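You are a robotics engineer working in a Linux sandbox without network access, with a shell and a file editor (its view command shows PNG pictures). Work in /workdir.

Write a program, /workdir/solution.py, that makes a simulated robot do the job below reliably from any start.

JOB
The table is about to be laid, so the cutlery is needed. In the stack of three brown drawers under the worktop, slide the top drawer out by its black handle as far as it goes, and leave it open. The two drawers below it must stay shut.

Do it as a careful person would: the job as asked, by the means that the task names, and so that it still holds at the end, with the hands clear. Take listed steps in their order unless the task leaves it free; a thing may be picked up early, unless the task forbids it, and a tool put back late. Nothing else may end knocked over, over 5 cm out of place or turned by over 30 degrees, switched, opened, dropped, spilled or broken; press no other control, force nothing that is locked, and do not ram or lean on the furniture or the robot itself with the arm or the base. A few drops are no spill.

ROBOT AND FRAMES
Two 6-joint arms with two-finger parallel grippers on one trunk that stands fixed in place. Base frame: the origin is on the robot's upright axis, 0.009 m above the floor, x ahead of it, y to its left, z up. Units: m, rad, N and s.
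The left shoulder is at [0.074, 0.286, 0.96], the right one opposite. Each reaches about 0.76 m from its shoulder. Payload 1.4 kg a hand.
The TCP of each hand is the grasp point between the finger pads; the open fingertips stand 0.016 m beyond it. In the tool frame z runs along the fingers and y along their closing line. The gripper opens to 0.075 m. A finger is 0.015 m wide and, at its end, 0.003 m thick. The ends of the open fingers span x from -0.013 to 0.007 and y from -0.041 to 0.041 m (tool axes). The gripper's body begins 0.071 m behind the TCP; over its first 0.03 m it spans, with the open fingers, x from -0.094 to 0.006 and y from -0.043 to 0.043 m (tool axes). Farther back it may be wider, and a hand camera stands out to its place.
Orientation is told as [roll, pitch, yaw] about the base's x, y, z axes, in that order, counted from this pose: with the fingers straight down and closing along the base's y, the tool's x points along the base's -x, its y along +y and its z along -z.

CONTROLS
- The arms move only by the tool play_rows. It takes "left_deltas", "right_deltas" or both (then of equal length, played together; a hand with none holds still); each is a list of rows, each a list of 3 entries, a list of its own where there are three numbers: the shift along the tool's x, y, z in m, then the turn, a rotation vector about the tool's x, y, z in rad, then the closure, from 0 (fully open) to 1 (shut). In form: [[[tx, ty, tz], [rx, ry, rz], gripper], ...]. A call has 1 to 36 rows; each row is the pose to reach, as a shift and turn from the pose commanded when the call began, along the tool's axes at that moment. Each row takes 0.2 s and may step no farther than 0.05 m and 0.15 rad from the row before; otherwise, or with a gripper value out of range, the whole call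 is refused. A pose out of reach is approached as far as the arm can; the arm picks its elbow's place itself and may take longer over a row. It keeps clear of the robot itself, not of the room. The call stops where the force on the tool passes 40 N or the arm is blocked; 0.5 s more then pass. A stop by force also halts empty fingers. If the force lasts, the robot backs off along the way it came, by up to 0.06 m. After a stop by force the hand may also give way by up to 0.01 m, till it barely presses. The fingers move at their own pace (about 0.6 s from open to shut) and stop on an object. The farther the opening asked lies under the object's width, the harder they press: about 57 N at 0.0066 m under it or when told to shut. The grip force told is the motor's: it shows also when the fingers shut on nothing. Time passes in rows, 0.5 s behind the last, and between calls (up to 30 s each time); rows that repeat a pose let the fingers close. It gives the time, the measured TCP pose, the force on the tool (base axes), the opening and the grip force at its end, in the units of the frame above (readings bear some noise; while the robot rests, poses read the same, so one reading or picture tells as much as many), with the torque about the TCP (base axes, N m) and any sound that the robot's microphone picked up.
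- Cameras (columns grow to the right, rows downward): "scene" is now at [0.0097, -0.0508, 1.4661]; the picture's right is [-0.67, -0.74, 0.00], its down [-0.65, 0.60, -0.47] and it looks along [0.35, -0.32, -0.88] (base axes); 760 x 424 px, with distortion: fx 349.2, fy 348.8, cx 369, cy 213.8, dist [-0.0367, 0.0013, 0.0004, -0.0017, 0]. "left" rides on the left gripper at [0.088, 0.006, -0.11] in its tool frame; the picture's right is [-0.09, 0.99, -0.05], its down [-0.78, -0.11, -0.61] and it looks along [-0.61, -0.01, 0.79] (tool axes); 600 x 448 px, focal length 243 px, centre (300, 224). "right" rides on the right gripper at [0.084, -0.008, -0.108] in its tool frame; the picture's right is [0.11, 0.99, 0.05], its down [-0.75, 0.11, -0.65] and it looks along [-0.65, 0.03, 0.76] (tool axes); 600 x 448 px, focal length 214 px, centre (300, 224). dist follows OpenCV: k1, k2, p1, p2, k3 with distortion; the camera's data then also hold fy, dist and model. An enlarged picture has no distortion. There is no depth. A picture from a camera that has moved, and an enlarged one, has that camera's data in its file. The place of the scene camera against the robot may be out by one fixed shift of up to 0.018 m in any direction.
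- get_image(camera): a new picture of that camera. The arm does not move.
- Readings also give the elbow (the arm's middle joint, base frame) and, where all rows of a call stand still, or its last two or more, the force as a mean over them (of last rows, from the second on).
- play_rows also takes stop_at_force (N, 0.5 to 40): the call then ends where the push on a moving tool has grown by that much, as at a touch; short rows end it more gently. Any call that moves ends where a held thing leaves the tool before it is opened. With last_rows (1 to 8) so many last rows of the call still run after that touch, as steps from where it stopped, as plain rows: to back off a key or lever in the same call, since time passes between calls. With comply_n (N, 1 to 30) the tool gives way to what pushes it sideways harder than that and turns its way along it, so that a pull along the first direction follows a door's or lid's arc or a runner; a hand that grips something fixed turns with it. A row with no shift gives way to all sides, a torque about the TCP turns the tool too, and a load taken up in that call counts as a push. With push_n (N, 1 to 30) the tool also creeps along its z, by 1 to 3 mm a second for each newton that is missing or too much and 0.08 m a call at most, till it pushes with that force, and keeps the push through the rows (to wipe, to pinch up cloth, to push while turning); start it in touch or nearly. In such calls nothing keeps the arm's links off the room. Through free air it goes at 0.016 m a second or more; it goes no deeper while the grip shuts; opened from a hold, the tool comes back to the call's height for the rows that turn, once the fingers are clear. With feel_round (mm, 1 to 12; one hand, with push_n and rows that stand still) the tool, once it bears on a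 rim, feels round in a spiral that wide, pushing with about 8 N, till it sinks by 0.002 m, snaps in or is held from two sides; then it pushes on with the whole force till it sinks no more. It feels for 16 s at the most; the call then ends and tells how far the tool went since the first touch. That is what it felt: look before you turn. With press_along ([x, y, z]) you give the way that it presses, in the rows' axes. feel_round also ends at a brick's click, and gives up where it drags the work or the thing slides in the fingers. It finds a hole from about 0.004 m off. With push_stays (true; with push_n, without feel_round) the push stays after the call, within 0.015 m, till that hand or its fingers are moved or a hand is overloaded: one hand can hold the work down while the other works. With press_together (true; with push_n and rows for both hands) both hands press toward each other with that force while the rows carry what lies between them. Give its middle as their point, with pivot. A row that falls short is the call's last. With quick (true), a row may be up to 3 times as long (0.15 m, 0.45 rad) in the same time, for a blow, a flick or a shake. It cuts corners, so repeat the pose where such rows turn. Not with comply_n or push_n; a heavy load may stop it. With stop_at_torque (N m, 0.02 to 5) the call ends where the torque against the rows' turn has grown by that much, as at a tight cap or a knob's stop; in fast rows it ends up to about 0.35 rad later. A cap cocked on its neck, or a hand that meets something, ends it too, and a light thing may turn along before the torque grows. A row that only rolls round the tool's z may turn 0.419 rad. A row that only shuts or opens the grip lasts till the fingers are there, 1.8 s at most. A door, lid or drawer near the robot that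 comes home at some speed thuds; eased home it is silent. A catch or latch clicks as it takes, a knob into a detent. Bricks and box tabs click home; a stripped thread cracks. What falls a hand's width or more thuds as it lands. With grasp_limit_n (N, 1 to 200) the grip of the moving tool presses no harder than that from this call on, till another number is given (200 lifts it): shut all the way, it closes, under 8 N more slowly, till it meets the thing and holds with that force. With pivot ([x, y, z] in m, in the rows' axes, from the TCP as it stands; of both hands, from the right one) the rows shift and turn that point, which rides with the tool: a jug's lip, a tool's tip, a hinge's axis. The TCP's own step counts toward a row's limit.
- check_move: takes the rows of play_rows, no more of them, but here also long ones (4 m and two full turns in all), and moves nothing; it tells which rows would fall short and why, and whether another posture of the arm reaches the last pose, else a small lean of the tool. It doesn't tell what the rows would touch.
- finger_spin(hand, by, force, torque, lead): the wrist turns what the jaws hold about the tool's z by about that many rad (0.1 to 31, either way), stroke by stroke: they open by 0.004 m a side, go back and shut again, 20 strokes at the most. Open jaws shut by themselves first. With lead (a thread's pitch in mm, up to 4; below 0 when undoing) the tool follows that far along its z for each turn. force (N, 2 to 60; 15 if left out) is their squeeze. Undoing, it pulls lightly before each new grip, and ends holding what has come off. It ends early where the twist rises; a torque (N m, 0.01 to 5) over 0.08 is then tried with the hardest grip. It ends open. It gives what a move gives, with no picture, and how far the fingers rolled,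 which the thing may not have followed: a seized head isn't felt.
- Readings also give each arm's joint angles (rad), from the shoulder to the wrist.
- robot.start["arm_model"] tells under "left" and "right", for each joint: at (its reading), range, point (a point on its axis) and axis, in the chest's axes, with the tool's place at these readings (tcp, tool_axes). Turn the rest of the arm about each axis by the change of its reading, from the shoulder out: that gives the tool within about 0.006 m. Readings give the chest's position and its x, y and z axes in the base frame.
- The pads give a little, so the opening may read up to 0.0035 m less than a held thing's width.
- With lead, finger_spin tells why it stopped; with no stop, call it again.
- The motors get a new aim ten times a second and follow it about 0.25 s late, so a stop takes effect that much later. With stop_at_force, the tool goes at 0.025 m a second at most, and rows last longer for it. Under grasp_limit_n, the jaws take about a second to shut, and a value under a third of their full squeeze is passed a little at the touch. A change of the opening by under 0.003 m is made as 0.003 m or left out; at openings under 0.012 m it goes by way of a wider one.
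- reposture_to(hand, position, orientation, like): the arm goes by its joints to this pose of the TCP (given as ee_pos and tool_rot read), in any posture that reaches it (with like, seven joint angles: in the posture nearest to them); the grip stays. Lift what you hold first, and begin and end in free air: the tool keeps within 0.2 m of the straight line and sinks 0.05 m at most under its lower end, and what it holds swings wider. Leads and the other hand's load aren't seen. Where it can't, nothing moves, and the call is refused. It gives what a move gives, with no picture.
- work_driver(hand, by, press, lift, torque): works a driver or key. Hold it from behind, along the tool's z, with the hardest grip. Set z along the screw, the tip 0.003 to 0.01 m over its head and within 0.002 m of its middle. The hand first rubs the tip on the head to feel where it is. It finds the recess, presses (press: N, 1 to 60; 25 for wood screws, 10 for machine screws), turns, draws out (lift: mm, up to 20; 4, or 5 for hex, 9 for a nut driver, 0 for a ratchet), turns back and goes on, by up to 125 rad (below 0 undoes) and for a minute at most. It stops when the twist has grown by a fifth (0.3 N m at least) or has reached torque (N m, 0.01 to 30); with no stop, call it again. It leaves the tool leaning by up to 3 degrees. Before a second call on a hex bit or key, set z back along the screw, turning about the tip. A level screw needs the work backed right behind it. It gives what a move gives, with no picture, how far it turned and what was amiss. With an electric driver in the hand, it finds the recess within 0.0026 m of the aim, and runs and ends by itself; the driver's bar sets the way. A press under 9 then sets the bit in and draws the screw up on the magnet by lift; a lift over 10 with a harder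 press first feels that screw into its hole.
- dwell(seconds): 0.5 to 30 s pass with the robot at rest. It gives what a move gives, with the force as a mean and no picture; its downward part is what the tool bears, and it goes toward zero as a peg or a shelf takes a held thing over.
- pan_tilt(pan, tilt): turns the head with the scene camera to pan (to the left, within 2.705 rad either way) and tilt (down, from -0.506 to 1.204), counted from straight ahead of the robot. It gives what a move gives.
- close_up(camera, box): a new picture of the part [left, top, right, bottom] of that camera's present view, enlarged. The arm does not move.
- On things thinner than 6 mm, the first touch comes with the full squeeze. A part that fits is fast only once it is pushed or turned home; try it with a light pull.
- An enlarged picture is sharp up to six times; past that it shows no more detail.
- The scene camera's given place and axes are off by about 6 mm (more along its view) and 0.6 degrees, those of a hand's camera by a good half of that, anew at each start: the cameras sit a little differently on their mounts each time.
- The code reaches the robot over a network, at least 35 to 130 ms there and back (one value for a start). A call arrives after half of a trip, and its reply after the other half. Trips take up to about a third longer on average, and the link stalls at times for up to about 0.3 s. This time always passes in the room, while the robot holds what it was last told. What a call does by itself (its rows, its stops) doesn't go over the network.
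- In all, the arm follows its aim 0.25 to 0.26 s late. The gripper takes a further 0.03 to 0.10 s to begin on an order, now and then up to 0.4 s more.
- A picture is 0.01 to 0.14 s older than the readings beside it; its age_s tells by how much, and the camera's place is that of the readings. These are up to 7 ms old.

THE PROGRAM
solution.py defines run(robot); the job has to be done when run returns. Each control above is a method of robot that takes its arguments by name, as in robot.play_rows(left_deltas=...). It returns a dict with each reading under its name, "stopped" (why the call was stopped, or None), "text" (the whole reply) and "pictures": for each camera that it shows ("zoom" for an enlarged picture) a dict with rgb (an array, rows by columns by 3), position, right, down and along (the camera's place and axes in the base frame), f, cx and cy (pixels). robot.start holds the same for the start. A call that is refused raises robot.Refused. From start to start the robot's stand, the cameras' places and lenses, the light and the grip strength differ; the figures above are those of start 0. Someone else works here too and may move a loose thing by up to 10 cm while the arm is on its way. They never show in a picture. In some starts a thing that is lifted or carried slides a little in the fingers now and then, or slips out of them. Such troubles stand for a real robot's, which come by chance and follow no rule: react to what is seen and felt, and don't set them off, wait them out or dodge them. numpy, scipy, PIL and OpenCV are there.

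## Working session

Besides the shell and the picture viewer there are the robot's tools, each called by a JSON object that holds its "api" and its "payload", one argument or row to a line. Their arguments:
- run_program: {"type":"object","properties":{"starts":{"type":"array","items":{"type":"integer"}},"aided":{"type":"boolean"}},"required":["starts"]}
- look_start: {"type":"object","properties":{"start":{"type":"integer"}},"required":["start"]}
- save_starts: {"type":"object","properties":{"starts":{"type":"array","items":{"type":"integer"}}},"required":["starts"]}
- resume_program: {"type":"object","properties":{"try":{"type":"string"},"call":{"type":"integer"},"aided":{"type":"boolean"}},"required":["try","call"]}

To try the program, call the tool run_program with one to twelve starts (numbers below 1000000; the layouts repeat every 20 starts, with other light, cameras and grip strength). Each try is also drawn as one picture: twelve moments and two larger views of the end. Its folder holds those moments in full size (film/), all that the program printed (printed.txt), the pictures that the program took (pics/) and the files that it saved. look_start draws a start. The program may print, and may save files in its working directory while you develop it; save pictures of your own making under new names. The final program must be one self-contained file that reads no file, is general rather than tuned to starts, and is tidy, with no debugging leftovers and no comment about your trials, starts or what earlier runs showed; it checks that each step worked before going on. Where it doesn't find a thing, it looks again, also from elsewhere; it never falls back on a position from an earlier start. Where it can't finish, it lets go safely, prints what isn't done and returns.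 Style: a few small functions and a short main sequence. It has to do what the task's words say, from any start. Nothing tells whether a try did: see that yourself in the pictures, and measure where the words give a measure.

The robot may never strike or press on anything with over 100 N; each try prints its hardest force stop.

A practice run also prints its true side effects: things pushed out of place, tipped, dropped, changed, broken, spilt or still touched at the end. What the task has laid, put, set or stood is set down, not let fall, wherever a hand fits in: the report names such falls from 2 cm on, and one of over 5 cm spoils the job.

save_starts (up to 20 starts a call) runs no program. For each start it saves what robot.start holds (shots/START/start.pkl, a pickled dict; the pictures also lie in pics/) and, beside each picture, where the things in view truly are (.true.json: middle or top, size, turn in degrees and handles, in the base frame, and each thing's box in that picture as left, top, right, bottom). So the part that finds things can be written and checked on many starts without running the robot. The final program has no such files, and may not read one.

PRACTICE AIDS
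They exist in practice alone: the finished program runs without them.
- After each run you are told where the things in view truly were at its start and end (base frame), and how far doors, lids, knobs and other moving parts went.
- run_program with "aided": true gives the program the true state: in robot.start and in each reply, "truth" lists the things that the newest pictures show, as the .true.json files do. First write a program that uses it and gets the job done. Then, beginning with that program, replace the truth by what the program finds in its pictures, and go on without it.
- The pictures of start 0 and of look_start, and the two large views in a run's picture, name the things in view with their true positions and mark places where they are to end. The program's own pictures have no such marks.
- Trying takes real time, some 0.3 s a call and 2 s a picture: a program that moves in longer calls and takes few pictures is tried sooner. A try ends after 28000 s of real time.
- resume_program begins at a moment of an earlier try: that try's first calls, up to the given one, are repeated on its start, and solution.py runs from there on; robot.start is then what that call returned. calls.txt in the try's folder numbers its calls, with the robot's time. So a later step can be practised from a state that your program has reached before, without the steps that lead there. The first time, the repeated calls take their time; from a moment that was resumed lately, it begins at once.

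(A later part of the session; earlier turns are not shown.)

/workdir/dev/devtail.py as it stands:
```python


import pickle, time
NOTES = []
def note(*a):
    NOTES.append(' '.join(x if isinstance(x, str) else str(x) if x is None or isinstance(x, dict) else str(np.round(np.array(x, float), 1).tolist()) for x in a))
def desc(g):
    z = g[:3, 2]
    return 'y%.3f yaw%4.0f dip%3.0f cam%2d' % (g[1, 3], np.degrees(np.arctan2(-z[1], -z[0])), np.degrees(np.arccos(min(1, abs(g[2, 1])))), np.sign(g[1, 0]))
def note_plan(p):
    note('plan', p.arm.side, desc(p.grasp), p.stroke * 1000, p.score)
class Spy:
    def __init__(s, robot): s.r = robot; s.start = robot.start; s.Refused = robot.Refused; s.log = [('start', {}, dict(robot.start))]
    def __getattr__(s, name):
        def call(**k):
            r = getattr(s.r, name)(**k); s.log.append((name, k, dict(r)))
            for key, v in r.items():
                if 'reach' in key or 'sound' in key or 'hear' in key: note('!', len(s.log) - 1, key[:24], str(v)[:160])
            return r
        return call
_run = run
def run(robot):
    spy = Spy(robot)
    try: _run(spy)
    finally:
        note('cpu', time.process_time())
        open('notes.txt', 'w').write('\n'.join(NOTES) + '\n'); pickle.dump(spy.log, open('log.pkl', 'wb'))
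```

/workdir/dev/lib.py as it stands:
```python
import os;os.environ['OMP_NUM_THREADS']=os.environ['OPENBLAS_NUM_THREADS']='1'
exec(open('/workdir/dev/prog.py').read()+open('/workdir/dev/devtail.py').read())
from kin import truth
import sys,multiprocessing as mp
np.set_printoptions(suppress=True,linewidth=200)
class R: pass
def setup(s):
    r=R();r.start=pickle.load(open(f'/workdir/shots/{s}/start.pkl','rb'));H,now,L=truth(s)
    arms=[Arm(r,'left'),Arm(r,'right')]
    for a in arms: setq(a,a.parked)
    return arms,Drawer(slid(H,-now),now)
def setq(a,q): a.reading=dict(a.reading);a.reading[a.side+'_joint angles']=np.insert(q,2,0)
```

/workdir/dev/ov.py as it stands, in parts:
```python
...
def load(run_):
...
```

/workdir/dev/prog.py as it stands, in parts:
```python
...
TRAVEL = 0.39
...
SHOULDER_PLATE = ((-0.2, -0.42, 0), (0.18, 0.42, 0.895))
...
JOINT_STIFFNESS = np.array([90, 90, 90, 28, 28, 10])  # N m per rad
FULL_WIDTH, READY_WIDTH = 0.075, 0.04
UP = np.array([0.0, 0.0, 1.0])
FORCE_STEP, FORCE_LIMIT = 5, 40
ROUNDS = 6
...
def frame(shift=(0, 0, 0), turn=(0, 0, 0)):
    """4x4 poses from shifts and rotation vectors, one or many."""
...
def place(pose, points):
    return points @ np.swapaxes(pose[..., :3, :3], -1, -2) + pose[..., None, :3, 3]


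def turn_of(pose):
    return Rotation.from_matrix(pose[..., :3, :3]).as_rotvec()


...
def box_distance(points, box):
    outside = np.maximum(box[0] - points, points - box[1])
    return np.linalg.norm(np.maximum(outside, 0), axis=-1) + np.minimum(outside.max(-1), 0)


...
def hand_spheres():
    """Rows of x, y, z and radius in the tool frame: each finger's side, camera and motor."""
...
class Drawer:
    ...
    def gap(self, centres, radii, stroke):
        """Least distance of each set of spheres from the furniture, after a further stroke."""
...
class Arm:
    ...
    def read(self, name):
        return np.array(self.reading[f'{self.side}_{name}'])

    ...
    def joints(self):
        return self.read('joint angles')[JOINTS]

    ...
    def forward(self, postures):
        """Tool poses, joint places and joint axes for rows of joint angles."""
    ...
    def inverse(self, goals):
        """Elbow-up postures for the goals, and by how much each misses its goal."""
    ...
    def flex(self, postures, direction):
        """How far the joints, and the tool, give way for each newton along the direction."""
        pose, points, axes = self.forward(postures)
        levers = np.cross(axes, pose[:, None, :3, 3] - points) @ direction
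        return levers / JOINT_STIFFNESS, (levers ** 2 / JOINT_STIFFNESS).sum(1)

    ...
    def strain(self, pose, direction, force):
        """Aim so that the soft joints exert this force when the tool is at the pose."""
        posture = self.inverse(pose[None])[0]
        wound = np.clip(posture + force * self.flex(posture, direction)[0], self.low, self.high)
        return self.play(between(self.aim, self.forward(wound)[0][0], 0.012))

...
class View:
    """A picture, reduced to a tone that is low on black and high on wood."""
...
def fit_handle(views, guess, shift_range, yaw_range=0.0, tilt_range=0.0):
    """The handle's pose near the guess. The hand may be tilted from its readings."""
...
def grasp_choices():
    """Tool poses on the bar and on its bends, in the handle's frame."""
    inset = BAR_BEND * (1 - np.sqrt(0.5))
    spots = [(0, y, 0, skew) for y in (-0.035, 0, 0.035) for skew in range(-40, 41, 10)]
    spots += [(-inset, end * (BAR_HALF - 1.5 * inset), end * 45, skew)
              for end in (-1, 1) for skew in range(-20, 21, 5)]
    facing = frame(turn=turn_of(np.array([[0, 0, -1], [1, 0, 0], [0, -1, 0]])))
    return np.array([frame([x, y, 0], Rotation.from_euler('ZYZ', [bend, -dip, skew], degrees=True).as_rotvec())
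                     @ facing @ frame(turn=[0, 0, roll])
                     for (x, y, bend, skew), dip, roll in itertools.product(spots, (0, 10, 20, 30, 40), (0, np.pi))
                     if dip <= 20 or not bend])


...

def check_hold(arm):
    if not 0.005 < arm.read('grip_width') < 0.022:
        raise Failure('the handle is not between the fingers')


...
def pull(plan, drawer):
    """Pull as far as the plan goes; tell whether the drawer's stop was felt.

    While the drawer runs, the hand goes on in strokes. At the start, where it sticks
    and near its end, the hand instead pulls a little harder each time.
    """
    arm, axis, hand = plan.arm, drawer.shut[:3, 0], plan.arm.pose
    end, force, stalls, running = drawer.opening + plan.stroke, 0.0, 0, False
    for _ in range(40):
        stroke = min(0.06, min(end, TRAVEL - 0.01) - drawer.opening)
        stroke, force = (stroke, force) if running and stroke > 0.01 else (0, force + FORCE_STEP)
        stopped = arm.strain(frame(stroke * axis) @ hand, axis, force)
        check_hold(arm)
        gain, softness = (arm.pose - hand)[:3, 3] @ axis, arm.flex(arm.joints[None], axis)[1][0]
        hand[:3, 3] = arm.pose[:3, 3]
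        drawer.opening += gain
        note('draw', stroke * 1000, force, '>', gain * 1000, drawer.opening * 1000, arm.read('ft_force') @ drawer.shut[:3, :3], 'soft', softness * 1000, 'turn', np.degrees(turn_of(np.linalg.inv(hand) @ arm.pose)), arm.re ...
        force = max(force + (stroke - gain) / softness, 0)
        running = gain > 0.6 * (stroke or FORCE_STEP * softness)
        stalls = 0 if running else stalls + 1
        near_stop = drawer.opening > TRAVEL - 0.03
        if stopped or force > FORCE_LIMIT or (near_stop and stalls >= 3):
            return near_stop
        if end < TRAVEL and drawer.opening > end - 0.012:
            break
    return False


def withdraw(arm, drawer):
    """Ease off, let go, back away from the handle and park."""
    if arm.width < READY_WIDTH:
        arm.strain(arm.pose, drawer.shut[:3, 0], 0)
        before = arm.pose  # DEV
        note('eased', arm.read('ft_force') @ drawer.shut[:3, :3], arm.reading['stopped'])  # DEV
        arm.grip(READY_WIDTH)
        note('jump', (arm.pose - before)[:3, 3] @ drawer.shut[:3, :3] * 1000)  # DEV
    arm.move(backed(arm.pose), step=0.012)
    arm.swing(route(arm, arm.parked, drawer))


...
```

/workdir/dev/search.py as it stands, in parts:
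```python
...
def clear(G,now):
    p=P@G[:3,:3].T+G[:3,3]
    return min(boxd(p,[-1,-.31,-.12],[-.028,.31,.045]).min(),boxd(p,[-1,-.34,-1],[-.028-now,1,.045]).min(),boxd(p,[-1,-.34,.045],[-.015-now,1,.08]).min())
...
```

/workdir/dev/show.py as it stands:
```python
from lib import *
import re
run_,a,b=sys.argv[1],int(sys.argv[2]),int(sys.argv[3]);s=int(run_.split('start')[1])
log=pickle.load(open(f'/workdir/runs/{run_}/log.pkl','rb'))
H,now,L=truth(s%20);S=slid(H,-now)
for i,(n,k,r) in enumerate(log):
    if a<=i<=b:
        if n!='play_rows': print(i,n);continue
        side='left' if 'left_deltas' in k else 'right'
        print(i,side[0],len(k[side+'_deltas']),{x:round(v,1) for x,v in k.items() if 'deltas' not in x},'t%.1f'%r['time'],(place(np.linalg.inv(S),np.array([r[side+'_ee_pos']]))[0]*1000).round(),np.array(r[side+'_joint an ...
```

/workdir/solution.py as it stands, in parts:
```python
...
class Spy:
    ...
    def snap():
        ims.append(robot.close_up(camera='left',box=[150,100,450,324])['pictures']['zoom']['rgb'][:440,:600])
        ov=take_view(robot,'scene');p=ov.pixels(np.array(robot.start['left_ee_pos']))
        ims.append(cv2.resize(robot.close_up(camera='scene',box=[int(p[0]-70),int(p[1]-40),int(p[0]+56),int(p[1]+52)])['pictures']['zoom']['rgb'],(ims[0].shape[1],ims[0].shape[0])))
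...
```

View /workdir/runs/008_start1/grip.png

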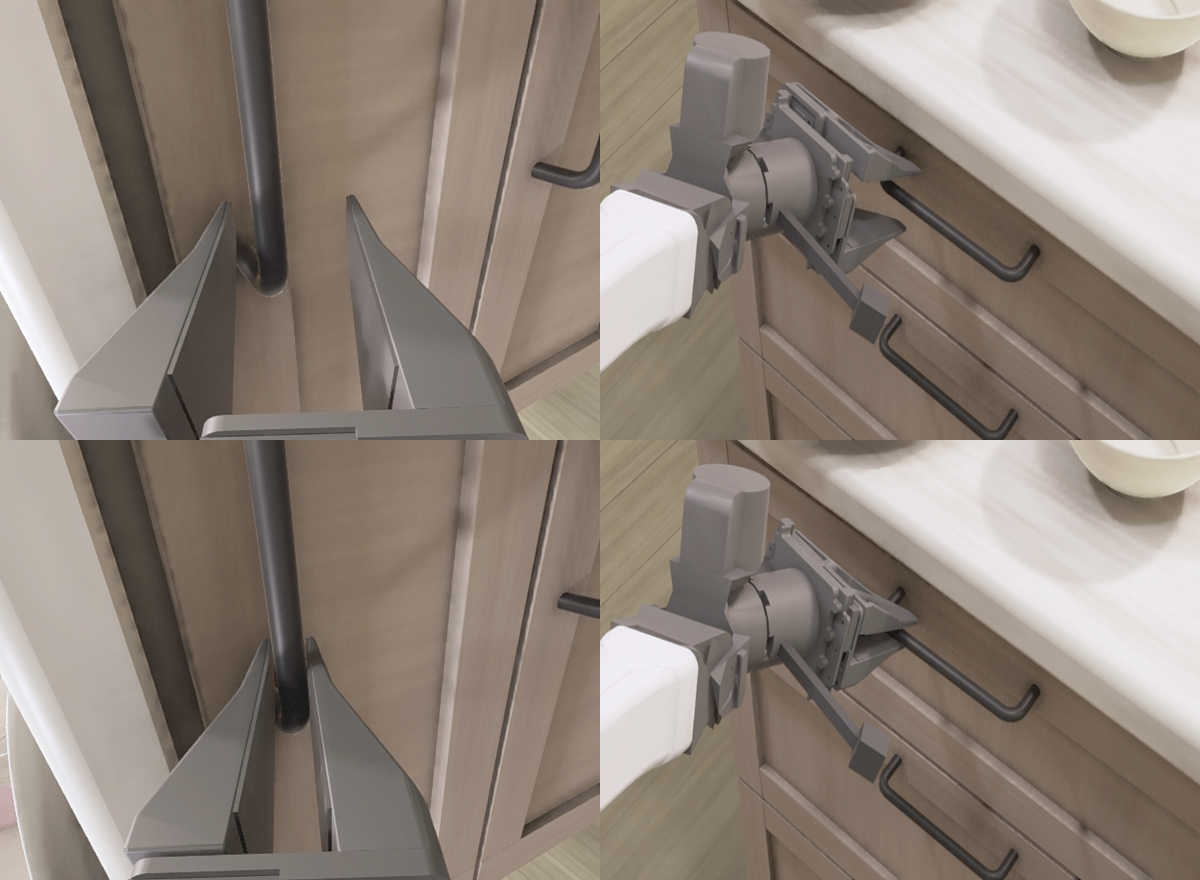

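```bash
cd /workdir/dev; cat > t7.py <<'E'
from ov import *
import re,ast,glob
def one(run_):
    log,P=load(run_);out=[]
    N=open(f'/workdir/runs/{run_}/notes.txt').read().split('\n')
    for k,(fits,cl) in enumerate(zip([l for l in N if l.startswith('fit 3')],[l for l in N if l.startswith('closed')])):
        p,d,t=[np.array(ast.literal_eval(x)) for x in re.findall(r'\[.*?\]',fits)];yaw=float(fits.split('yaw ')[1].split()[0])
        H=frame(p/1000,[0,0,np.radians(yaw)]);out.append(f'{run_} {k} tilt {t} {cl}')
        for i,pic,tool in P[3*k:3*k+3]:
            NOTES.clear();h=fit_handle([View(pic,tool)],H,0.02,tilt_range=.1)
            t1=np.array(ast.literal_eval(re.findall(r'\[.*?\]',NOTES[0])[2]))
            a=frame(turn=-np.radians(t))@np.linalg.inv(tool)@H;b=frame(turn=-np.radians(t1))@np.linalg.inv(tool)@h
            out.append(f'   d(read,tool axes) {((h-H)[:3,3]@tool[:3,:3]*1000).round()} d(true tool) {((b-a)[:3,3]*1000).round()} at {(b[:3,3]*1000).round()}'+NOTES[0].split('tilt')[1])
    return '\n'.join(out)
for l in mp.Pool(2).map(one,['007_start1','007_start6','007_start12']):print(l)
E
python3 t7.py
```

```text
007_start1 0 tilt [ 2.3 -1.3  0.7] closed [1.2, -7.6, -0.8] 12.3
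   d(read,tool axes) [ 3.  4. -1.] d(true tool) [ 1.  1. -0.] at [ 14.  54. 180.] [1.3, -0.8, 0.3] match 82.1
   d(read,tool axes) [ 2.  5. -1.] d(true tool) [ 1.  0. -1.] at [ 22.   2. 127.] [0.3, -0.6, 0.3] match 87.5
   d(read,tool axes) [2. 4. 4.] d(true tool) [0. 0. 4.] at [ 34. -10.  52.] [-2.1, 0.8, 0.7] match 81.6
007_start1 1 tilt [ 2.4 -1.   0.8] closed [0.5, -10.5, 1.1] 15.3
   d(read,tool axes) [ 2.  3. -2.] d(true tool) [ 1.  0. -1.] at [ 20.  68. 142.] [1.3, -0.5, 0.8] match 87.6
   d(read,tool axes) [ 2.  6. -0.] d(true tool) [0. 1. 0.] at [ 22.   9. 101.] [-0.6, -0.2, 0.3] match 86.7
   d(read,tool axes) [3. 3. 1.] d(true tool) [ 1. -0.  2.] at [39.  1. 51.] [-1.2, 0.9, 0.4] match 80.8
007_start1 2 tilt [ 2.1 -1.2  1.5] closed [-1.6, -7.1, 0.3] 10.5
   d(read,tool axes) [ 3.  3. -4.] d(true tool) [ 1.  0. -2.] at [ 20.  87. 129.] [0.6, -0.8, 0.7] match 86.3
   d(read,tool axes) [  4. -33.   2.] d(true tool) [  2. -38.   2.] at [ 24. -27. 103.] [-1.3, -0.2, 0.6] match 89.8
   d(read,tool axes) [0. 3. 7.] d(true tool) [-1. -0.  8.] at [36.  3. 57.] [-2.5, 0.2, 0.2] match 80.0
007_start1 3 tilt [-1.4 -1.9  1.9] closed [1.4, -2.3, 0.0] 10.0
   d(read,tool axes) [2. 4. 0.] d(true tool) [-1.  0.  2.] at [  1.  62. 140.] [-2.7, -1.2, 1.1] match 69.2
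   d(read,tool axes) [ 5.  3. -2.] d(true tool) [ 0. -3. -1.] at [20. -9. 98.] [-5.0, 1.2, 0.4] match 75.6
   d(read,tool axes) [-2.  0.  1.] d(true tool) [-2.  0.  1.] at [27.  6. 57.] [-1.5, -2.6, 1.4] match 80.5
007_start6 0 tilt [-1.1  0.8  0.9] closed [2.8, -6.7, 0.3] 11.0
   d(read,tool axes) [-2. -0. -2.] d(true tool) [ 0. -1. -2.] at [ 27.  95. 127.] [-1.5, -0.1, 1.1] match 84.6
   d(read,tool axes) [-3.  5.  2.] d(true tool) [-3.  1.  3.] at [ 16.  16. 115.] [-3.2, 0.5, 0.2] match 80.3
   d(read,tool axes) [-11.  -3.  33.] d(true tool) [-20.   5.  37.] at [ 43.  -0. 105.] [4.9, 5.4, 3.4] match 75.1
007_start12 0 tilt [-0.1 -0.3 -4.7] closed [-1.6, 4.4, 1.5] 10.1
   d(read,tool axes) [ 1. -1.  9.] d(true tool) [-1. -3.  7.] at [  -1. -101.  142.] [-0.9, -0.0, -3.6] match 91.6
   d(read,tool axes) [ 2. -0.  7.] d(true tool) [-2. -1.  7.] at [-13. -15. 128.] [-0.5, 1.5, -4.7] match 82.7
   d(read,tool axes) [-8.  4.  7.] d(true tool) [-1. -4. 13.] at [-53.  11.  96.] [-4.6, -4.7, -5.2] match 95.6
007_start12 1 tilt [-0.  -1.6 -4.4] closed [-0.6, -0.8, 1.6] 9.9
   d(read,tool axes) [10. -3.  1.] d(true tool) [ 1. -0.  2.] at [-13. -74. 139.] [0.7, 1.1, -2.7] match 86.9
   d(read,tool axes) [-5.  6. 17.] d(true tool) [-1.  2. 18.] at [-23.   5. 138.] [-2.2, -3.1, -2.9] match 93.3
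   d(read,tool axes) [-8.  2. 13.] d(true tool) [-5.  0. 15.] at [-62.  -2.  93.] [-0.7, -3.1, -4.3] match 94.8
```

```bash
cd /workdir/dev; cat > gapshow.py <<'E'
from ov import *
run_=sys.argv[1];s=int(run_.split('start')[1]);log,_=load(run_);arms,d=setup(s%20)
for spec in sys.argv[2:]:
    i,o=spec.split(':');i=int(i);d.opening=float(o)
    n,k,r=log[i];a=arms['right_deltas' in k];a.reading=r
    pose,points,_=a.forward(a.joints[None])
    shoulder, elbow, wrist, swivel = points[:, 1:5].swapaxes(0, 1)
    hub = place(pose, np.array([[-0.044, 0, -0.167]]))[:, 0]
    links = np.concatenate([np.linspace(shoulder, elbow, 6)[2:], np.linspace(elbow, wrist, 7),np.linspace(hub, 2 * swivel - hub, 3)]).swapaxes(0, 1)[0]
    sp=hand_spheres();hand=place(pose,sp[:,:3])[0]
    for name,P,rad in (('links',links,np.full(len(links),.04)),('hand',hand,sp[:,3])):
        g=d.gap(P[:,None],rad[:,None],0.);j=g.argmin();print(i,name,j,(g[j]*1000).round(),(place(np.linalg.inv(d.handle),P[j][None])*1000).round(),'plate',((box_distance(P,SHOULDER_PLATE)-rad).min()*1000).round())
    print(desc(np.linalg.inv(d.handle)@pose[0]))
E
python3 gapshow.py 007_start1 14:0 23:0 26:0; python3 show.py 007_start12 36 54; python3 gapshow.py 007_start12 50:.408 52:.408 53:.408
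```

```text
14 links 13 54.0 [[  89. -124.  141.]] plate 33.0
14 hand 26 1.0 [[-33. -44.  10.]] plate 347.0
y-0.037 yaw -12 dip 29 cam 1
23 links 13 62.0 [[  97. -136.  132.]] plate 33.0
23 hand 26 7.0 [[-27. -50.   6.]] plate 346.0
y-0.045 yaw -14 dip 26 cam 1
26 links 13 91.0 [[ 126. -144.  131.]] plate 55.0
26 hand 26 3.0 [[  8. -54.   2.]] plate 323.0
y-0.048 yaw -15 dip 28 cam 1
36 r 1 {} t88.8 [144. -79.  19.] [ 0.36  1.22  1.28 -0.72  1.04  1.49] [ 3. -8.  4.] 0.04 
37 r 4 {} t90.2 [120. -59.  14.] [ 0.39  1.33  1.04 -0.61  1.07  1.49] [ 3. -9.  4.] 0.04 
38 r 4 {} t91.8 [120. -58.  13.] [ 0.39  1.33  1.05 -0.61  1.07  1.44] [ 2. -4.  1.] 0.0099 
39 r 3 {} t93.0 [125. -55.  12.] [ 0.38  1.33  1.04 -0.61  1.07  1.43] [  1. -12.   4.] 0.0099 
40 r 3 {} t94.3 [129. -54.  12.] [ 0.37  1.34  1.03 -0.61  1.05  1.42] [-2. -9.  3.] 0.0096 
41 r 3 {} t95.5 [138. -53.  12.] [ 0.35  1.34  1.03 -0.61  1.02  1.42] [-6. -7.  3.] 0.0096 
42 r 2 {} t96.5 [152. -53.  11.] [ 0.32  1.34  1.04 -0.62  0.96  1.42] [-8. -1.  1.] 0.0096 
43 r 5 {} t98.2 [223. -55.  11.] [ 0.2   1.26  1.22 -0.71  0.85  1.39] [-6.  2.  1.] 0.0096 
44 r 5 {} t99.8 [292. -56.  10.] [ 0.07  1.22  1.31 -0.72  0.74  1.34] [-4.  0.  1.] 0.0096 
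45 r 5 {} t101.4 [357. -57.   9.] [-0.05  1.21  1.32 -0.7   0.64  1.3 ] [-6. -0.  1.] 0.0096 
46 r 2 {} t102.4 [373. -57.   9.] [-0.08  1.21  1.32 -0.69  0.62  1.28] [-4.  2.  0.] 0.0096 
47 r 2 {} t103.5 [389. -57.   9.] [-0.1   1.21  1.32 -0.68  0.6   1.27] [-5.  3.  0.] 0.0096 
48 r 2 {} t104.5 [396. -56.   9.] [-0.12  1.2   1.31 -0.65  0.59  1.25] [-10.   1.   1.] 0.0096 
49 r 2 {} t105.5 [398. -56.  10.] [-0.12  1.2   1.3  -0.64  0.58  1.25] [-13.   5.   1.] 0.0096 
50 r 2 {} t106.6 [400. -56.  10.] [-0.13  1.21  1.3  -0.62  0.58  1.24] [-19.  -2.   1.] 0.0096 
51 r 8 {} t108.8 [392. -58.   9.] [-0.11  1.2   1.3  -0.63  0.58  1.24] [-1. -2.  0.] 0.0096 
52 r 4 {} t110.4 [394. -58.   7.] [-0.12  1.2   1.3  -0.61  0.58  1.23] [-1. -1.  1.] 0.0398 
53 r 4 {} t111.8 [426. -83.   2.] [-0.18  1.14  1.44 -0.62  0.54  1.19] [ 1.  8. -4.] 0.0398 
54 r 33 {} t121.2 [ 647. -522.  183.] [-0.83 -0.12  1.79  1.4   1.55 -0.43] [2. 0. 1.] 0.0398 
50 links 11 115.0 [[ 146. -129.   41.]] plate 63.0
50 hand 0 7.0 [[-27. -48.  29.]] plate 318.0
y-0.056 yaw -41 dip 10 cam-1
52 links 11 109.0 [[ 140. -129.   39.]] plate 63.0
52 hand 0 0.0 [[-34. -51.  27.]] plate 316.0
y-0.058 yaw -40 dip 11 cam-1
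53 links 11 147.0 [[ 171. -155.   37.]] plate 69.0
53 hand 0 16.0 [[ -1. -74.  21.]] plate 292.0
y-0.082 yaw -41 dip 12 cam-1
```

```bash
cd /workdir/dev; python3 - <<'E'
s=open('prog.py').read()
def swap(a,b,new):
    global s
    i=s.index(a);j=s.index(b,i);s=s[:i]+new+s[j:]
s=s.replace("FULL_WIDTH, READY_WIDTH =","LEAD = 0.0007  # m per N of pull, to take up the joints' friction and play\nFULL_WIDTH, READY_WIDTH =")
s=s.replace("(levers ** 2 / JOINT_STIFFNESS).sum(1)","(levers ** 2 / JOINT_STIFFNESS).sum(1) + LEAD")
s=s.replace("posture = self.inverse(pose[None])[0]","posture = self.inverse(frame([force * LEAD * direction]) @ pose)[0]")
s=s.replace("for y in (-0.035, 0, 0.035)","for y in (-0.025, 0, 0.025)")
s=s.replace("FORCE_STEP, FORCE_LIMIT = 5, 40","FORCE_STEP, RUNNING_FORCE, FIRM_FORCE, FORCE_LIMIT = 5, 10, 24, 45")
swap("    arm, axis, hand = plan.arm","def withdraw",'''    arm, axis, hand = plan.arm, drawer.shut[:3, 0], plan.arm.pose
    end, force, stalls, stroke = drawer.opening + plan.stroke, 0.0, 0, 0.0
    for _ in range(40):
        force += 0 if stroke else FORCE_STEP
        stopped = arm.strain(frame(stroke * axis) @ hand, axis, force)
        check_hold(arm)
        gain, softness = (arm.pose - hand)[:3, 3] @ axis, arm.flex(arm.joints[None], axis)[1][0]
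        hand[:3, 3] = arm.pose[:3, 3]
        drawer.opening += gain
        note('draw', stroke * 1000, force, '>', gain * 1000, drawer.opening * 1000, arm.read('ft_force') @ drawer.shut[:3, :3], 'soft', softness * 1000, 'turn', np.degrees(turn_of(np.linalg.inv(hand) @ arm.pose)), arm.read('grip_width') * 1000, stopped)  # DEV
        force = max(force + (stroke - gain) / softness, 0)
        stalls = 0 if gain > 0.6 * (stroke or FORCE_STEP * softness) else stalls + 1
        firm = stalls >= 3 and max(force, -arm.read('ft_force') @ axis) > FIRM_FORCE
        near_stop = drawer.opening > TRAVEL - 0.03
        if stopped or force > FORCE_LIMIT or (near_stop and firm):
            return near_stop
        if end < TRAVEL and drawer.opening > end - 0.012:
            break
        rest = min(end, TRAVEL - 0.01) - drawer.opening - max(force - RUNNING_FORCE, 0) * softness
        stroke = min(rest, 0.06) if rest > 0.01 and not stalls else 0.0
    return False


''')
s=s.replace("    check_hold(arm)\n\n\ndef pull","    snap(arm)  # DEV\n    check_hold(arm)\n\n\ndef pull")
open('prog.py','w').write(s)
t=open('devtail.py').read()
t=t.replace("class Spy:","def snap(arm):\n    arm.robot.close_up(camera=arm.side, box=[200, 130, 400, 280])\nclass Spy:")
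open('devtail.py','w').write(t)
E
cat > brief.py <<'E'
import sys,re,glob,ast
for pat in sys.argv[1:]:
  for d in sorted(glob.glob(f'/workdir/runs/{pat}*'),key=lambda d:int(d.split('start')[1])):
    print('==',d.split('/')[-1]);o=[]
    for l in open(d+'/notes.txt'):
        l=l.strip();w=l.split();A=[[round(v) for v in ast.literal_eval(x)] for x in re.findall(r'\[[-\d., ]*\]',l)];J=lambda a:','.join(map(str,a))
        if w[0]=='stack':o.append(f'S{float(w[1]):.0f} o{w[-1]}')
        elif w[0]=='fit':o.append(f'f{w[1][0]}:{float(w[-1]):.0f}'+(f'({J(A[1])})' if w[1]!='1.0' else ''))
        elif w[0]=='plan':o.append('P['+re.sub(' +','',l[5:].rsplit(' ',2)[0])+f' {float(w[-2]):.0f}]')
        elif w[0]=='route':o.append(f'r{float(w[3]):.0f}')
        elif w[0] in('at','closed','eased','jump'):o.append(f'{w[0]}({J(A[0])})'+(w[-1] if w[0]=='closed' else ''))
        elif w[0]=='draw':o.append(f'{float(w[5]):.0f}/{float(w[2]):.0f}/{-A[0][0]}'+('' if w[-1]=='None' else ' STOP'))
        elif w[0]!='cpu':o.append(l[:110])
    print(' '.join(o))
E
cd ..; cat dev/prog.py dev/devtail.py > solution.py
```

```text
(no output)
```

{"api": "run_program", "payload": {
  "starts": [1,14,15,2,9,17]
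}}

```text
start 1: the program ran to its end; ended at 76 s after 37 calls; force stops 0; side effects: none; picture: runs/009_start1/film.png
truly, at the start (base frame, m): cutlery drawer middle [0.828, -0.219, 0.735], slid to 0.0 (shut 0.0, open 0.39); sink stopper middle [0.519, -0.451, 0.917], turned 114.0 degrees; drying rack link middle [0.541, -0.647, 0.907], turned to -0.0 degrees (shut 0.0, open 85.0); drying rack link middle [0.518, -0.676, 0.907], turned to -0.0 degrees (shut 0.0, open 85.0); drying rack link middle [0.565, -0.618, 0.907], turned to -0.0 degrees (shut 0.0, open 85.0); drying rack link middle [0.494, -0.706, 0.907], turned to -0.0 degrees (shut 0.0, open 85.0); dish soap bar middle [0.605, -0.356, 0.923], turned 111.0 degrees; soap dish middle [0.605, -0.356, 0.91], turned 109.0 degrees; sponge middle [0.612, -0.523, 0.92]; drying rack link middle [0.589, -0.588, 0.907], turned to 0.0 degrees (shut 0.0, open 85.0); drying rack link middle [0.471, -0.735, 0.907], turned to -0.0 degrees (shut 0.0, open 85.0); drying rack link middle [0.447, -0.764, 0.907], turned to 0.0 degrees (shut 0.0, open 85.0); drying rack link middle [0.424, -0.794, 0.907], turned to 0.0 degrees (shut 0.0, open 85.0); drying rack link middle [0.353, -0.882, 0.907], turned to -0.0 degrees (shut 0.0, open 85.0)
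truly, at the end (base frame, m): cutlery drawer middle [0.524, 0.025, 0.735], slid to 0.39 (shut 0.0, open 0.39); sink stopper middle [0.519, -0.451, 0.917], turned 114.0 degrees; drying rack link middle [0.494, -0.706, 0.907], turned to -0.0 degrees (shut 0.0, open 85.0); drying rack link middle [0.518, -0.676, 0.907], turned to -0.0 degrees (shut 0.0, open 85.0); drying rack link middle [0.471, -0.735, 0.907], turned to -0.0 degrees (shut 0.0, open 85.0); drying rack link middle [0.541, -0.647, 0.907], turned to -0.0 degrees (shut 0.0, open 85.0); drying rack link middle [0.447, -0.764, 0.907], turned to 0.0 degrees (shut 0.0, open 85.0); drying rack link middle [0.565, -0.618, 0.907], turned to -0.0 degrees (shut 0.0, open 85.0); drying rack link middle [0.424, -0.794, 0.907], turned to 0.0 degrees (shut 0.0, open 85.0); drying rack link middle [0.589, -0.588, 0.907], turned to 0.0 degrees (shut 0.0, open 85.0); drying rack link middle [0.4, -0.823, 0.907], turned to -0.0 degrees (shut 0.0, open 85.0); sponge middle [0.612, -0.523, 0.92]; dish soap bar middle [0.605, -0.356, 0.923], turned 111.0 degrees; soap dish middle [0.605, -0.356, 0.91], turned 109.0 degrees; roll-up drying rack middle [0.377, -0.852, 0.907], turned 141.0 degrees
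truly, parts that move: cutlery drawer slides from 0 (shut) to 390 (open) mm: 0 at the start, 0 to 390 on the way, 390 at the end; drying rack link turns from 0 (shut) to 85 (open) degrees: -0 at the start, -0 to -0 on the way, -0 at the end; drying rack link turns from 0 (shut) to 85 (open) degrees: -0 at the start, -0 to -0 on the way, -0 at the end; drying rack link turns from 0 (shut) to 85 (open) degrees: -0 at the start, -0 to -0 on the way, -0 at the end; drying rack link turns from 0 (shut) to 85 (open) degrees: -0 at the start, -0 to -0 on the way, -0 at the end; drying rack link turns from 0 (shut) to 85 (open) degrees: 0 at the start, 0 to 0 on the way, 0 at the end; drying rack link turns from 0 (shut) to 85 (open) degrees: -0 at the start, -0 to -0 on the way, -0 at the end; drying rack link turns from 0 (shut) to 85 (open) degrees: 0 at the start, 0 to 0 on the way, 0 at the end
The top drawer stands at its stop, 0.392 m out.

start 14: the program ran to its end; ended at 72 s after 36 calls; force stops 0; side effects: none; picture: runs/009_start14/film.png
truly, at the start (base frame, m): cutlery drawer middle [0.808, -0.291, 0.744], slid to 0.0 (shut 0.0, open 0.39); sink stopper middle [0.427, -0.415, 0.926], turned 144.0 degrees
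truly, at the end (base frame, m): cutlery drawer middle [0.556, 0.006, 0.744], slid to 0.39 (shut 0.0, open 0.39); sink stopper middle [0.427, -0.415, 0.926], turned 144.0 degrees; drying rack link middle [0.388, -0.706, 0.916], turned to -0.0 degrees (shut 0.0, open 85.0); drying rack link middle [0.417, -0.681, 0.916], turned to -0.0 degrees (shut 0.0, open 85.0); drying rack link middle [0.36, -0.73, 0.916], turned to -0.0 degrees (shut 0.0, open 85.0); drying rack link middle [0.446, -0.657, 0.916], turned to -0.0 degrees (shut 0.0, open 85.0); drying rack link middle [0.331, -0.754, 0.916], turned to 0.0 degrees (shut 0.0, open 85.0); drying rack link middle [0.474, -0.633, 0.916], turned to -0.0 degrees (shut 0.0, open 85.0); drying rack link middle [0.303, -0.779, 0.916], turned to 0.0 degrees (shut 0.0, open 85.0); drying rack link middle [0.503, -0.608, 0.916], turned to 0.0 degrees (shut 0.0, open 85.0); sponge middle [0.538, -0.546, 0.929]; drying rack link middle [0.274, -0.803, 0.916], turned to -0.0 degrees (shut 0.0, open 85.0); roll-up drying rack middle [0.245, -0.828, 0.917], turned 130.0 degrees; drying rack link middle [0.217, -0.852, 0.916], turned to -0.0 degrees (shut 0.0, open 85.0); drying rack link middle [0.188, -0.876, 0.916], turned to 0.0 degrees (shut 0.0, open 85.0)
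truly, parts that move: cutlery drawer slides from 0 (shut) to 390 (open) mm: 0 at the start, 0 to 390 on the way, 390 at the end; drying rack link turns from 0 (shut) to 85 (open) degrees: -0 at the start, -0 to -0 on the way, -0 at the end; drying rack link turns from 0 (shut) to 85 (open) degrees: -0 at the start, -0 to -0 on the way, -0 at the end; drying rack link turns from 0 (shut) to 85 (open) degrees: -0 at the start, -0 to -0 on the way, -0 at the end; drying rack link turns from 0 (shut) to 85 (open) degrees: -0 at the start, -0 to -0 on the way, -0 at the end; drying rack link turns from 0 (shut) to 85 (open) degrees: 0 at the start, 0 to 0 on the way, 0 at the end; drying rack link turns from 0 (shut) to 85 (open) degrees: -0 at the start, -0 to -0 on the way, -0 at the end; drying rack link turns from 0 (shut) to 85 (open) degrees: 0 at the start, 0 to 0 on the way, 0 at the end
The top drawer stands at its stop, 0.401 m out.

start 15: the program ran to its end; ended at 72 s after 35 calls; force stops 1, the hardest at 44 N; side effects: none; picture: runs/009_start15/film.png
truly, at the start (base frame, m): cutlery drawer middle [0.796, -0.208, 0.747], slid to 0.0 (shut 0.0, open 0.39); sink stopper middle [0.437, -0.376, 0.929], turned 95.0 degrees; cereal bowl middle [0.65, -0.142, 0.949], turned 176.0 degrees
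truly, at the end (base frame, m): cutlery drawer middle [0.53, 0.049, 0.747], slid to 0.3702 (shut 0.0, open 0.39); sink stopper middle [0.437, -0.376, 0.929], turned 95.0 degrees; drying rack link middle [0.392, -0.689, 0.919], turned to -0.0 degrees (shut 0.0, open 85.0); drying rack link middle [0.418, -0.662, 0.919], turned to -0.0 degrees (shut 0.0, open 85.0); drying rack link middle [0.366, -0.716, 0.919], turned to 0.0 degrees (shut 0.0, open 85.0); drying rack link middle [0.444, -0.635, 0.919], turned to -0.0 degrees (shut 0.0, open 85.0); drying rack link middle [0.34, -0.743, 0.919], turned to 0.0 degrees (shut 0.0, open 85.0); drying rack link middle [0.471, -0.608, 0.919], turned to -0.0 degrees (shut 0.0, open 85.0); drying rack link middle [0.314, -0.77, 0.919], turned to -0.0 degrees (shut 0.0, open 85.0); drying rack link middle [0.497, -0.581, 0.919], turned to -0.0 degrees (shut 0.0, open 85.0); roll-up drying rack middle [0.287, -0.797, 0.919], turned 136.0 degrees; drying rack link middle [0.523, -0.554, 0.919], turned to 0.0 degrees (shut 0.0, open 85.0); drying rack link middle [0.261, -0.824, 0.919], turned to -0.0 degrees (shut 0.0, open 85.0); sponge middle [0.551, -0.483, 0.931]; drying rack link middle [0.235, -0.851, 0.919], turned to 0.0 degrees (shut 0.0, open 85.0); drying rack link middle [0.209, -0.878, 0.919], turned to 0.0 degrees (shut 0.0, open 85.0)
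truly, parts that move: cutlery drawer slides from 0 (shut) to 390 (open) mm: 0 at the start, 0 to 371 on the way, 370.2 at the end; drying rack link turns from 0 (shut) to 85 (open) degrees: -0 at the start, -0 to -0 on the way, -0 at the end; drying rack link turns from 0 (shut) to 85 (open) degrees: -0 at the start, -0 to -0 on the way, -0 at the end; drying rack link turns from 0 (shut) to 85 (open) degrees: 0 at the start, 0 to 0 on the way, 0 at the end; drying rack link turns from 0 (shut) to 85 (open) degrees: -0 at the start, -0 to -0 on the way, -0 at the end; drying rack link turns from 0 (shut) to 85 (open) degrees: 0 at the start, 0 to 0 on the way, 0 at the end; drying rack link turns from 0 (shut) to 85 (open) degrees: -0 at the start, -0 to -0 on the way, -0 at the end; drying rack link turns from 0 (shut) to 85 (open) degrees: -0 at the start, -0 to -0 on the way, -0 at the end
The top drawer stands at its stop, 0.377 m out.

start 2: the program ran to its end; ended at 80 s after 36 calls; force stops 0; side effects: none; picture: runs/009_start2/film.png
truly, at the start (base frame, m): cutlery drawer middle [0.918, -0.295, 0.739], slid to 0.0411 (shut 0.0, open 0.39); sink stopper middle [0.585, -0.446, 0.922], turned 120.0 degrees; drying rack link middle [0.534, -0.749, 0.911], turned to -0.0 degrees (shut 0.0, open 85.0); drying rack link middle [0.506, -0.774, 0.911], turned to -0.0 degrees (shut 0.0, open 85.0); drying rack link middle [0.562, -0.724, 0.911], turned to -0.0 degrees (shut 0.0, open 85.0); drying rack link middle [0.477, -0.799, 0.911], turned to 0.0 degrees (shut 0.0, open 85.0); drying rack link middle [0.59, -0.699, 0.911], turned to -0.0 degrees (shut 0.0, open 85.0); drying rack link middle [0.449, -0.824, 0.911], turned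 to 0.0 degrees (shut 0.0, open 85.0); drying rack link middle [0.618, -0.674, 0.911], turned to -0.0 degrees (shut 0.0, open 85.0); drying rack link middle [0.421, -0.849, 0.911], turned to -0.0 degrees (shut 0.0, open 85.0); drying rack link middle [0.646, -0.649, 0.911], turned to 0.0 degrees (shut 0.0, open 85.0); roll-up drying rack middle [0.393, -0.874, 0.912], turned 132.0 degrees
truly, at the end (base frame, m): cutlery drawer middle [0.687, -0.034, 0.739], slid to 0.39 (shut 0.0, open 0.39); sink stopper middle [0.585, -0.446, 0.922], turned 120.0 degrees
truly, parts that move: cutlery drawer slides from 0 (shut) to 390 (open) mm: 41.1 at the start, 41.1 to 390 on the way, 390 at the end; drying rack link turns from 0 (shut) to 85 (open) degrees: -0 at the start, -0 to -0 on the way, -0 at the end; drying rack link turns from 0 (shut) to 85 (open) degrees: -0 at the start, -0 to -0 on the way, -0 at the end; drying rack link turns from 0 (shut) to 85 (open) degrees: -0 at the start, -0 to -0 on the way, -0 at the end; drying rack link turns from 0 (shut) to 85 (open) degrees: 0 at the start, 0 to 0 on the way, 0 at the end; drying rack link turns from 0 (shut) to 85 (open) degrees: -0 at the start, -0 to -0 on the way, -0 at the end; drying rack link turns from 0 (shut) to 85 (open) degrees: 0 at the start, 0 to 0 on the way, 0 at the end; drying rack link turns from 0 (shut) to 85 (open) degrees: -0 at the start, -0 to -0 on the way, -0 at the end
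The top drawer stands at its stop, 0.391 m out.

start 9: the program ran to its end; ended at 115 s after 53 calls; force stops 0; side effects: none; picture: runs/009_start9/film.png
truly, at the start (base frame, m): cutlery drawer middle [0.683, 0.459, 0.751], slid to 0.0555 (shut 0.0, open 0.39); slice of bread middle [0.414, 0.462, 0.938]; dinner plate middle [0.469, 0.444, 0.932], turned -108.0 degrees; carafe middle [0.383, 0.714, 1.045], turned -69.0 degrees; slice of bread middle [0.523, 0.426, 0.938]; fork middle [0.473, 0.435, 0.738], turned 92.0 degrees; wine glass middle [0.521, 0.75, 1.03], turned -49.0 degrees; fork middle [0.507, 0.43, 0.738], turned 92.0 degrees; water jug middle [0.433, 0.859, 1.025], turned 16.0 degrees; spoon middle [0.569, 0.444, 0.736], turned 92.0 degrees
truly, at the end (base frame, m): cutlery drawer middle [0.695, 0.125, 0.751], slid to 0.39 (shut 0.0, open 0.39); slice of bread middle [0.414, 0.462, 0.938]; dinner plate middle [0.469, 0.444, 0.932], turned -108.0 degrees; carafe middle [0.383, 0.714, 1.045], turned -69.0 degrees; slice of bread middle [0.523, 0.426, 0.938]; wine glass middle [0.521, 0.75, 1.03], turned -49.0 degrees; water jug middle [0.433, 0.859, 1.025], turned 16.0 degrees
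truly, parts that move: cutlery drawer slides from 0 (shut) to 390 (open) mm: 55.5 at the start, 55.5 to 390 on the way, 390 at the end
The top drawer stands at its stop, 0.405 m out.

start 17: the program ran to its end; ended at 298 s after 160 calls; force stops 6, the hardest at 40 N; side effects: none; picture: runs/009_start17/film.png
truly, at the start (base frame, m): cutlery drawer middle [0.67, 0.372, 0.748], slid to 0.0731 (shut 0.0, open 0.39); slice of bread middle [0.39, 0.393, 0.934]; dinner plate middle [0.439, 0.425, 0.928], turned -57.0 degrees; slice of bread middle [0.487, 0.455, 0.934]; carafe middle [0.382, 0.685, 1.041], turned -100.0 degrees; wine glass middle [0.567, 0.604, 1.026], turned -92.0 degrees; fork middle [0.459, 0.355, 0.734], turned 90.0 degrees; fork middle [0.493, 0.349, 0.734], turned 90.0 degrees; water jug middle [0.475, 0.834, 1.021], turned 22.0 degrees; spoon middle [0.555, 0.361, 0.732], turned 90.0 degrees; cutlery tray middle [0.58, 0.361, 0.738], turned -90.0 degrees
truly, at the end (base frame, m): cutlery drawer middle [0.67, 0.056, 0.748], slid to 0.39 (shut 0.0, open 0.39); slice of bread middle [0.39, 0.393, 0.934]; dinner plate middle [0.439, 0.425, 0.928], turned -57.0 degrees; carafe middle [0.382, 0.685, 1.041], turned -100.0 degrees; slice of bread middle [0.487, 0.455, 0.934]; wine glass middle [0.567, 0.604, 1.026], turned -92.0 degrees; water jug middle [0.475, 0.834, 1.021], turned 22.0 degrees
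truly, parts that move: cutlery drawer slides from 0 (shut) to 390 (open) mm: 73.1 at the start, 73.1 to 390 on the way, 390 at the end
Not done: the drawer is 0.32 m out and its stop was not felt.
```

```bash
cd /workdir/dev; python3 brief.py 009
```

```text
== 009_start1
S204 o7.0 f1:96 P[lefty-0.025yaw-21dip20cam1 354] r71 r69 f2:82(-28,-9,-17) P[lefty-0.025yaw-12dip30cam1 393] f3:82(2,5,1) at(1,-1,1) closed(0,-7,0)10.0 7/5/13 8/10/0 10/14/18 16/18/12 28/20/10 96/14/9 159/11/8 223/9/7 285/8/6 346/7/6 381/7/6 388/11/6 396/13/8 398/14/18 398/18/27 399/23/36 eased(1,-1,2) jump(0,0,0) r19 f1:84
== 009_start2
S189 o45.5 f1:86 P[righty0.025yaw42dip20cam1 374] r88 r64 f2:91(2,-9,22) P[righty0.025yaw42dip20cam1 374] f3:91(2,2,0) at(1,0,1) closed(0,-1,1)9.8 51/5/4 63/9/3 80/12/5 148/9/6 214/7/5 277/6/4 338/5/6 381/5/7 405/10/4 415/10/12 418/14/11 421/18/19 424/22/18 427/27/28 eased(2,-10,1) jump(9,-2,5) r5 f1:78
== 009_start9
S166 o59.5 f1:95 P[lefty-0.065yaw-50dip10cam-1 137] r34 r56 f2:89(8,10,1) P[lefty-0.065yaw-50dip10cam-1 120] f3:87(0,2,-2) at(0,0,-1) closed(-1,3,-1)10.6 64/5/4 81/9/6 145/6/8 182/5/9 eased(-3,-5,0) jump(0,0,-5) r22 f1:90 P[righty-0.065yaw-45dip20cam-1 244] r96 r60 f2:88(-7,0,9) P[righty-0.065yaw-45dip20cam-1 244] f3:85(0,0,1) at(-1,1,-1) closed(-1,5,0)12.0 181/5/4 188/9/9 201/13/10 219/15/11 295/12/6 363/8/4 385/7/4 402/11/5 406/12/12 409/17/19 412/21/25 eased(-2,0,0) jump(6,1,-3) r10 f1:86
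== 009_start14
S216 o3.5 f1:94 P[lefty-0.025yaw11dip20cam1 416] r71 r73 f2:85(9,2,19) P[lefty0.000yaw-0dip20cam1 416] f3:79(1,3,-1) at(0,0,0) closed(-1,2,1)9.6 5/5/7 6/9/14 9/13/17 19/16/0 84/11/9 147/8/9 209/7/8 270/6/7 332/6/6 380/4/5 386/9/8 396/11/6 400/10/12 401/13/20 402/17/26 eased(-1,1,0) jump(2,1,-3) r13 f1:84
== 009_start15
S211 o0.0 f1:94 P[lefty-0.025yaw-12dip30cam1 420] r61 r62 f2:76(1,11,1) P[lefty-0.025yaw-0dip40cam1 420] f3:73(0,-3,0) at(2,0,0) closed(2,1,0)9.5 1/5/12 2/10/12 4/14/17 5/18/19 18/23/3 90/18/9 160/13/7 225/10/7 288/8/7 349/7/8 372/6/21 373/15/26 375/20/32 370/24/1 STOP eased(-2,0,0) jump(4,3,-2) r20 f1:86
== 009_start17
S126 o0.0 f1:96 P[righty-0.065yaw-40dip20cam-1 420] r57 r60 f2:93(-13,-14,10) P[righty-0.065yaw-40dip10cam-1 420] f3:92(1,-1,2) at(0,0,-1) closed(0,0,0)10.7 5/5/4 12/9/5 24/12/9 41/15/8 115/11/8 182/8/3 245/6/4 305/5/5 328/5/18 330/19/21 332/23/26 335/28/31 337/32/37 326/37/4 STOP eased(-4,3,0) jump(11,2,-2) r14 f1:83 P[righty-0.025yaw-32dip20cam-1 97] r91 r68 f2:84(-9,3,-13) P[righty-0.025yaw-32dip20cam-1 97] f3:83(1,1,2) at(-2,1,0) closed(-2,1,0)10.0 328/5/4 331/9/9 333/13/14 335/18/19 338/22/24 340/27/30 342/32/35 330/36/6 STOP eased(-6,-1,0) jump(14,1,-2) r24 f1:78 P[righty-0.025yaw-32dip20cam-1 97] r90 r68 f2:85(-2,0,-2) P[righty-0.025yaw-32dip20cam-1 97] f3:84(3,0,2) at(-1,1,0) closed(-1,1,1)10.0 328/5/5 330/9/9 332/14/15 334/18/20 337/23/25 339/27/30 342/32/34 329/36/6 STOP eased(-5,-2,0) jump(15,2,-2) r22 f1:78 P[righty-0.025yaw-32dip20cam-1 97] r90 r68 f2:85(-3,0,-3) P[righty-0.025yaw-32dip20cam-1 97] f3:82(-2,2,2) at(-1,0,0) closed(-2,1,1)9.6 328/5/5 330/9/10 332/14/13 335/18/18 337/22/24 340/27/30 342/32/33 329/36/6 STOP eased(-5,0,0) jump(14,2,-1) r23 f1:79 P[righty-0.025yaw-32dip20cam-1 97] r89 r68 f2:85(2,-3,-1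) P[righty-0.025yaw-32dip20cam-1 97] f3:84(1,1,1) at(-2,1,1) closed(-2,2,1)9.6 328/5/4 330/9/10 333/13/14 335/18/21 338/22/25 340/27/31 342/31/33 330/36/7 STOP eased(-5,-1,1) jump(14,2,-2) r21 f1:81 P[righty-0.025yaw-32dip20cam-1 97] r90 r68 f2:85(-1,0,-2) P[righty-0.025yaw-32dip20cam-1 97] f3:81(0,2,2) at(-1,1,1) closed(-1,1,1)9.6 327/5/4 330/9/9 332/14/15 335/18/20 337/22/25 339/27/31 342/32/36 329/36/6 STOP eased(-5,-2,0) jump(14,2,-2) r22 f1:78
```

View /workdir/runs/009_start15/film.png

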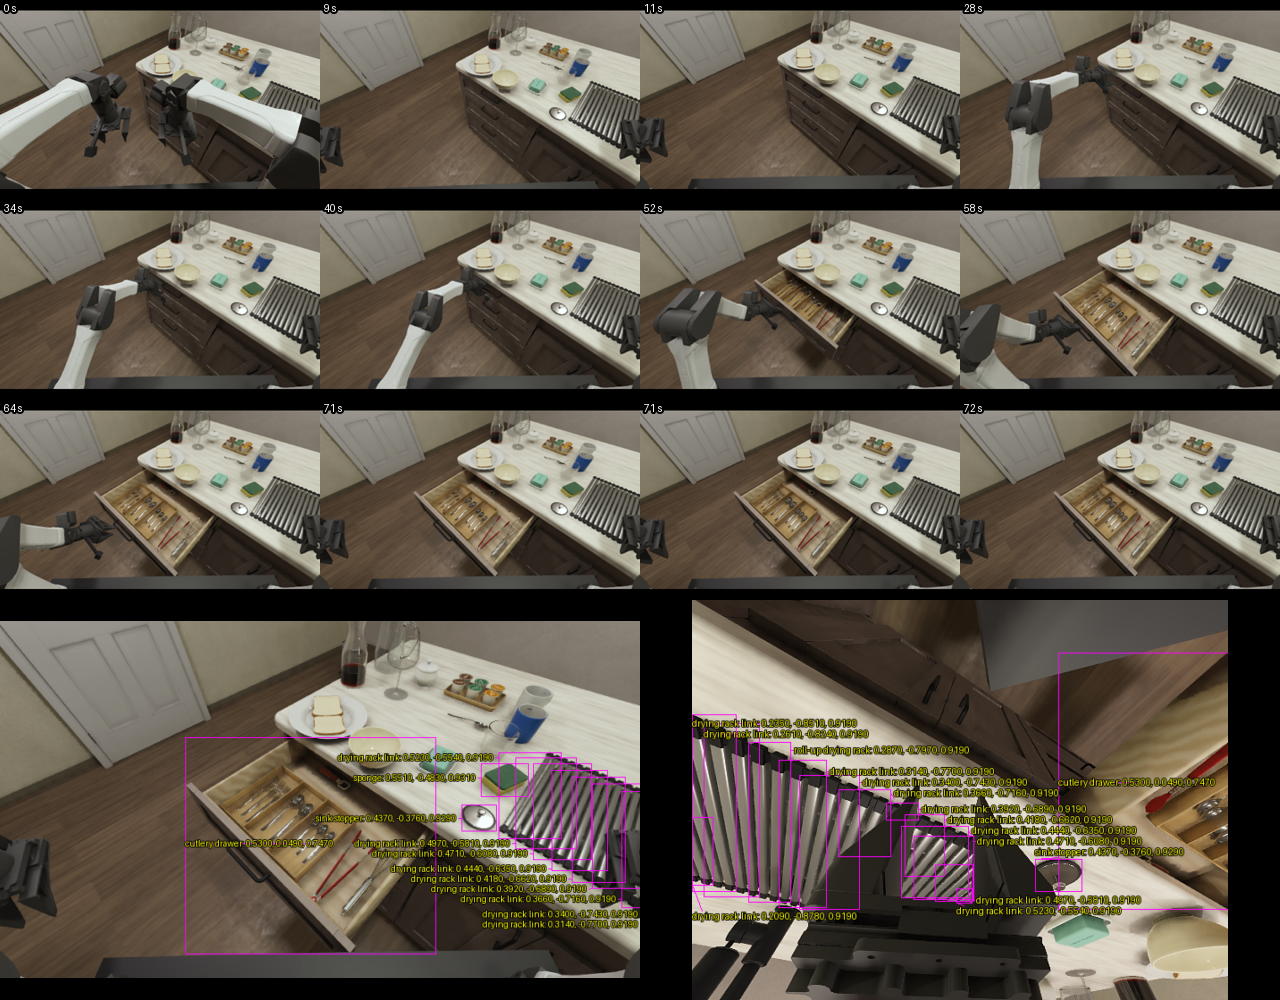

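```bash
cd /workdir/dev; python3 show.py 009_start15 24 32 300;  python3 gapshow.py 009_start15 27:.371
```

```text
24 l 5 {} t53.7 [283. -29.  -6.] [ 0.03  0.44  2.34 -0.36  1.05  1.06] [-7. -5.  0.] 0.0093 
25 l 5 {} t55.3 [344. -28.  -6.] [-0.11  0.32  2.51 -0.34  0.96  0.93] [-7. -4.  0.] 0.0093 
26 l 3 {} t56.6 [367. -28.  -6.] [-0.18  0.28  2.56 -0.32  0.93  0.87] [-21.  -5.  -6.] 0.0093 
27 l 2 {} t57.6 [368. -28.  -6.] [-0.18  0.28  2.57 -0.34  0.93  0.87] [-26.  -3.  -3.] 0.0093 
28 l 2 {} t58.6 [370. -26.  -8.] [-0.18  0.28  2.58 -0.34  0.93  0.87] [-32.  -2.  -7.] 0.0093 
29 l 2 {} t59.9 [365. -28.  -6.] [-0.17  0.28  2.58 -0.39  0.93  0.89] [-1. -0.  1.] 0.0093 stopped in row 2 (left hand): the force on the tool passed its limit at 44 N (the readings are from after the stop); the commanded pose is now the measured one
30 l 1 {} t60.7 [365. -28.  -6.] [-0.17  0.28  2.58 -0.38  0.93  0.89] [-2. -0. -0.] 0.0093 
31 l 4 {} t62.3 [369. -26.  -8.] [-0.17  0.28  2.58 -0.36  0.93  0.87] [-1.  1. -0.] 0.0404 
32 l 4 {} t63.7 [399. -25.  15.] [-0.27  0.12  2.61 -0.16  0.88  0.77] [-3. -2. -1.] 0.0404 
27 links 11 115.0 [[125. -66. 102.]] plate 101.0
27 hand 20 3.0 [[-31. -24.   1.]] plate 62.0
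y-0.028 yaw   2 dip 40 cam 1
```

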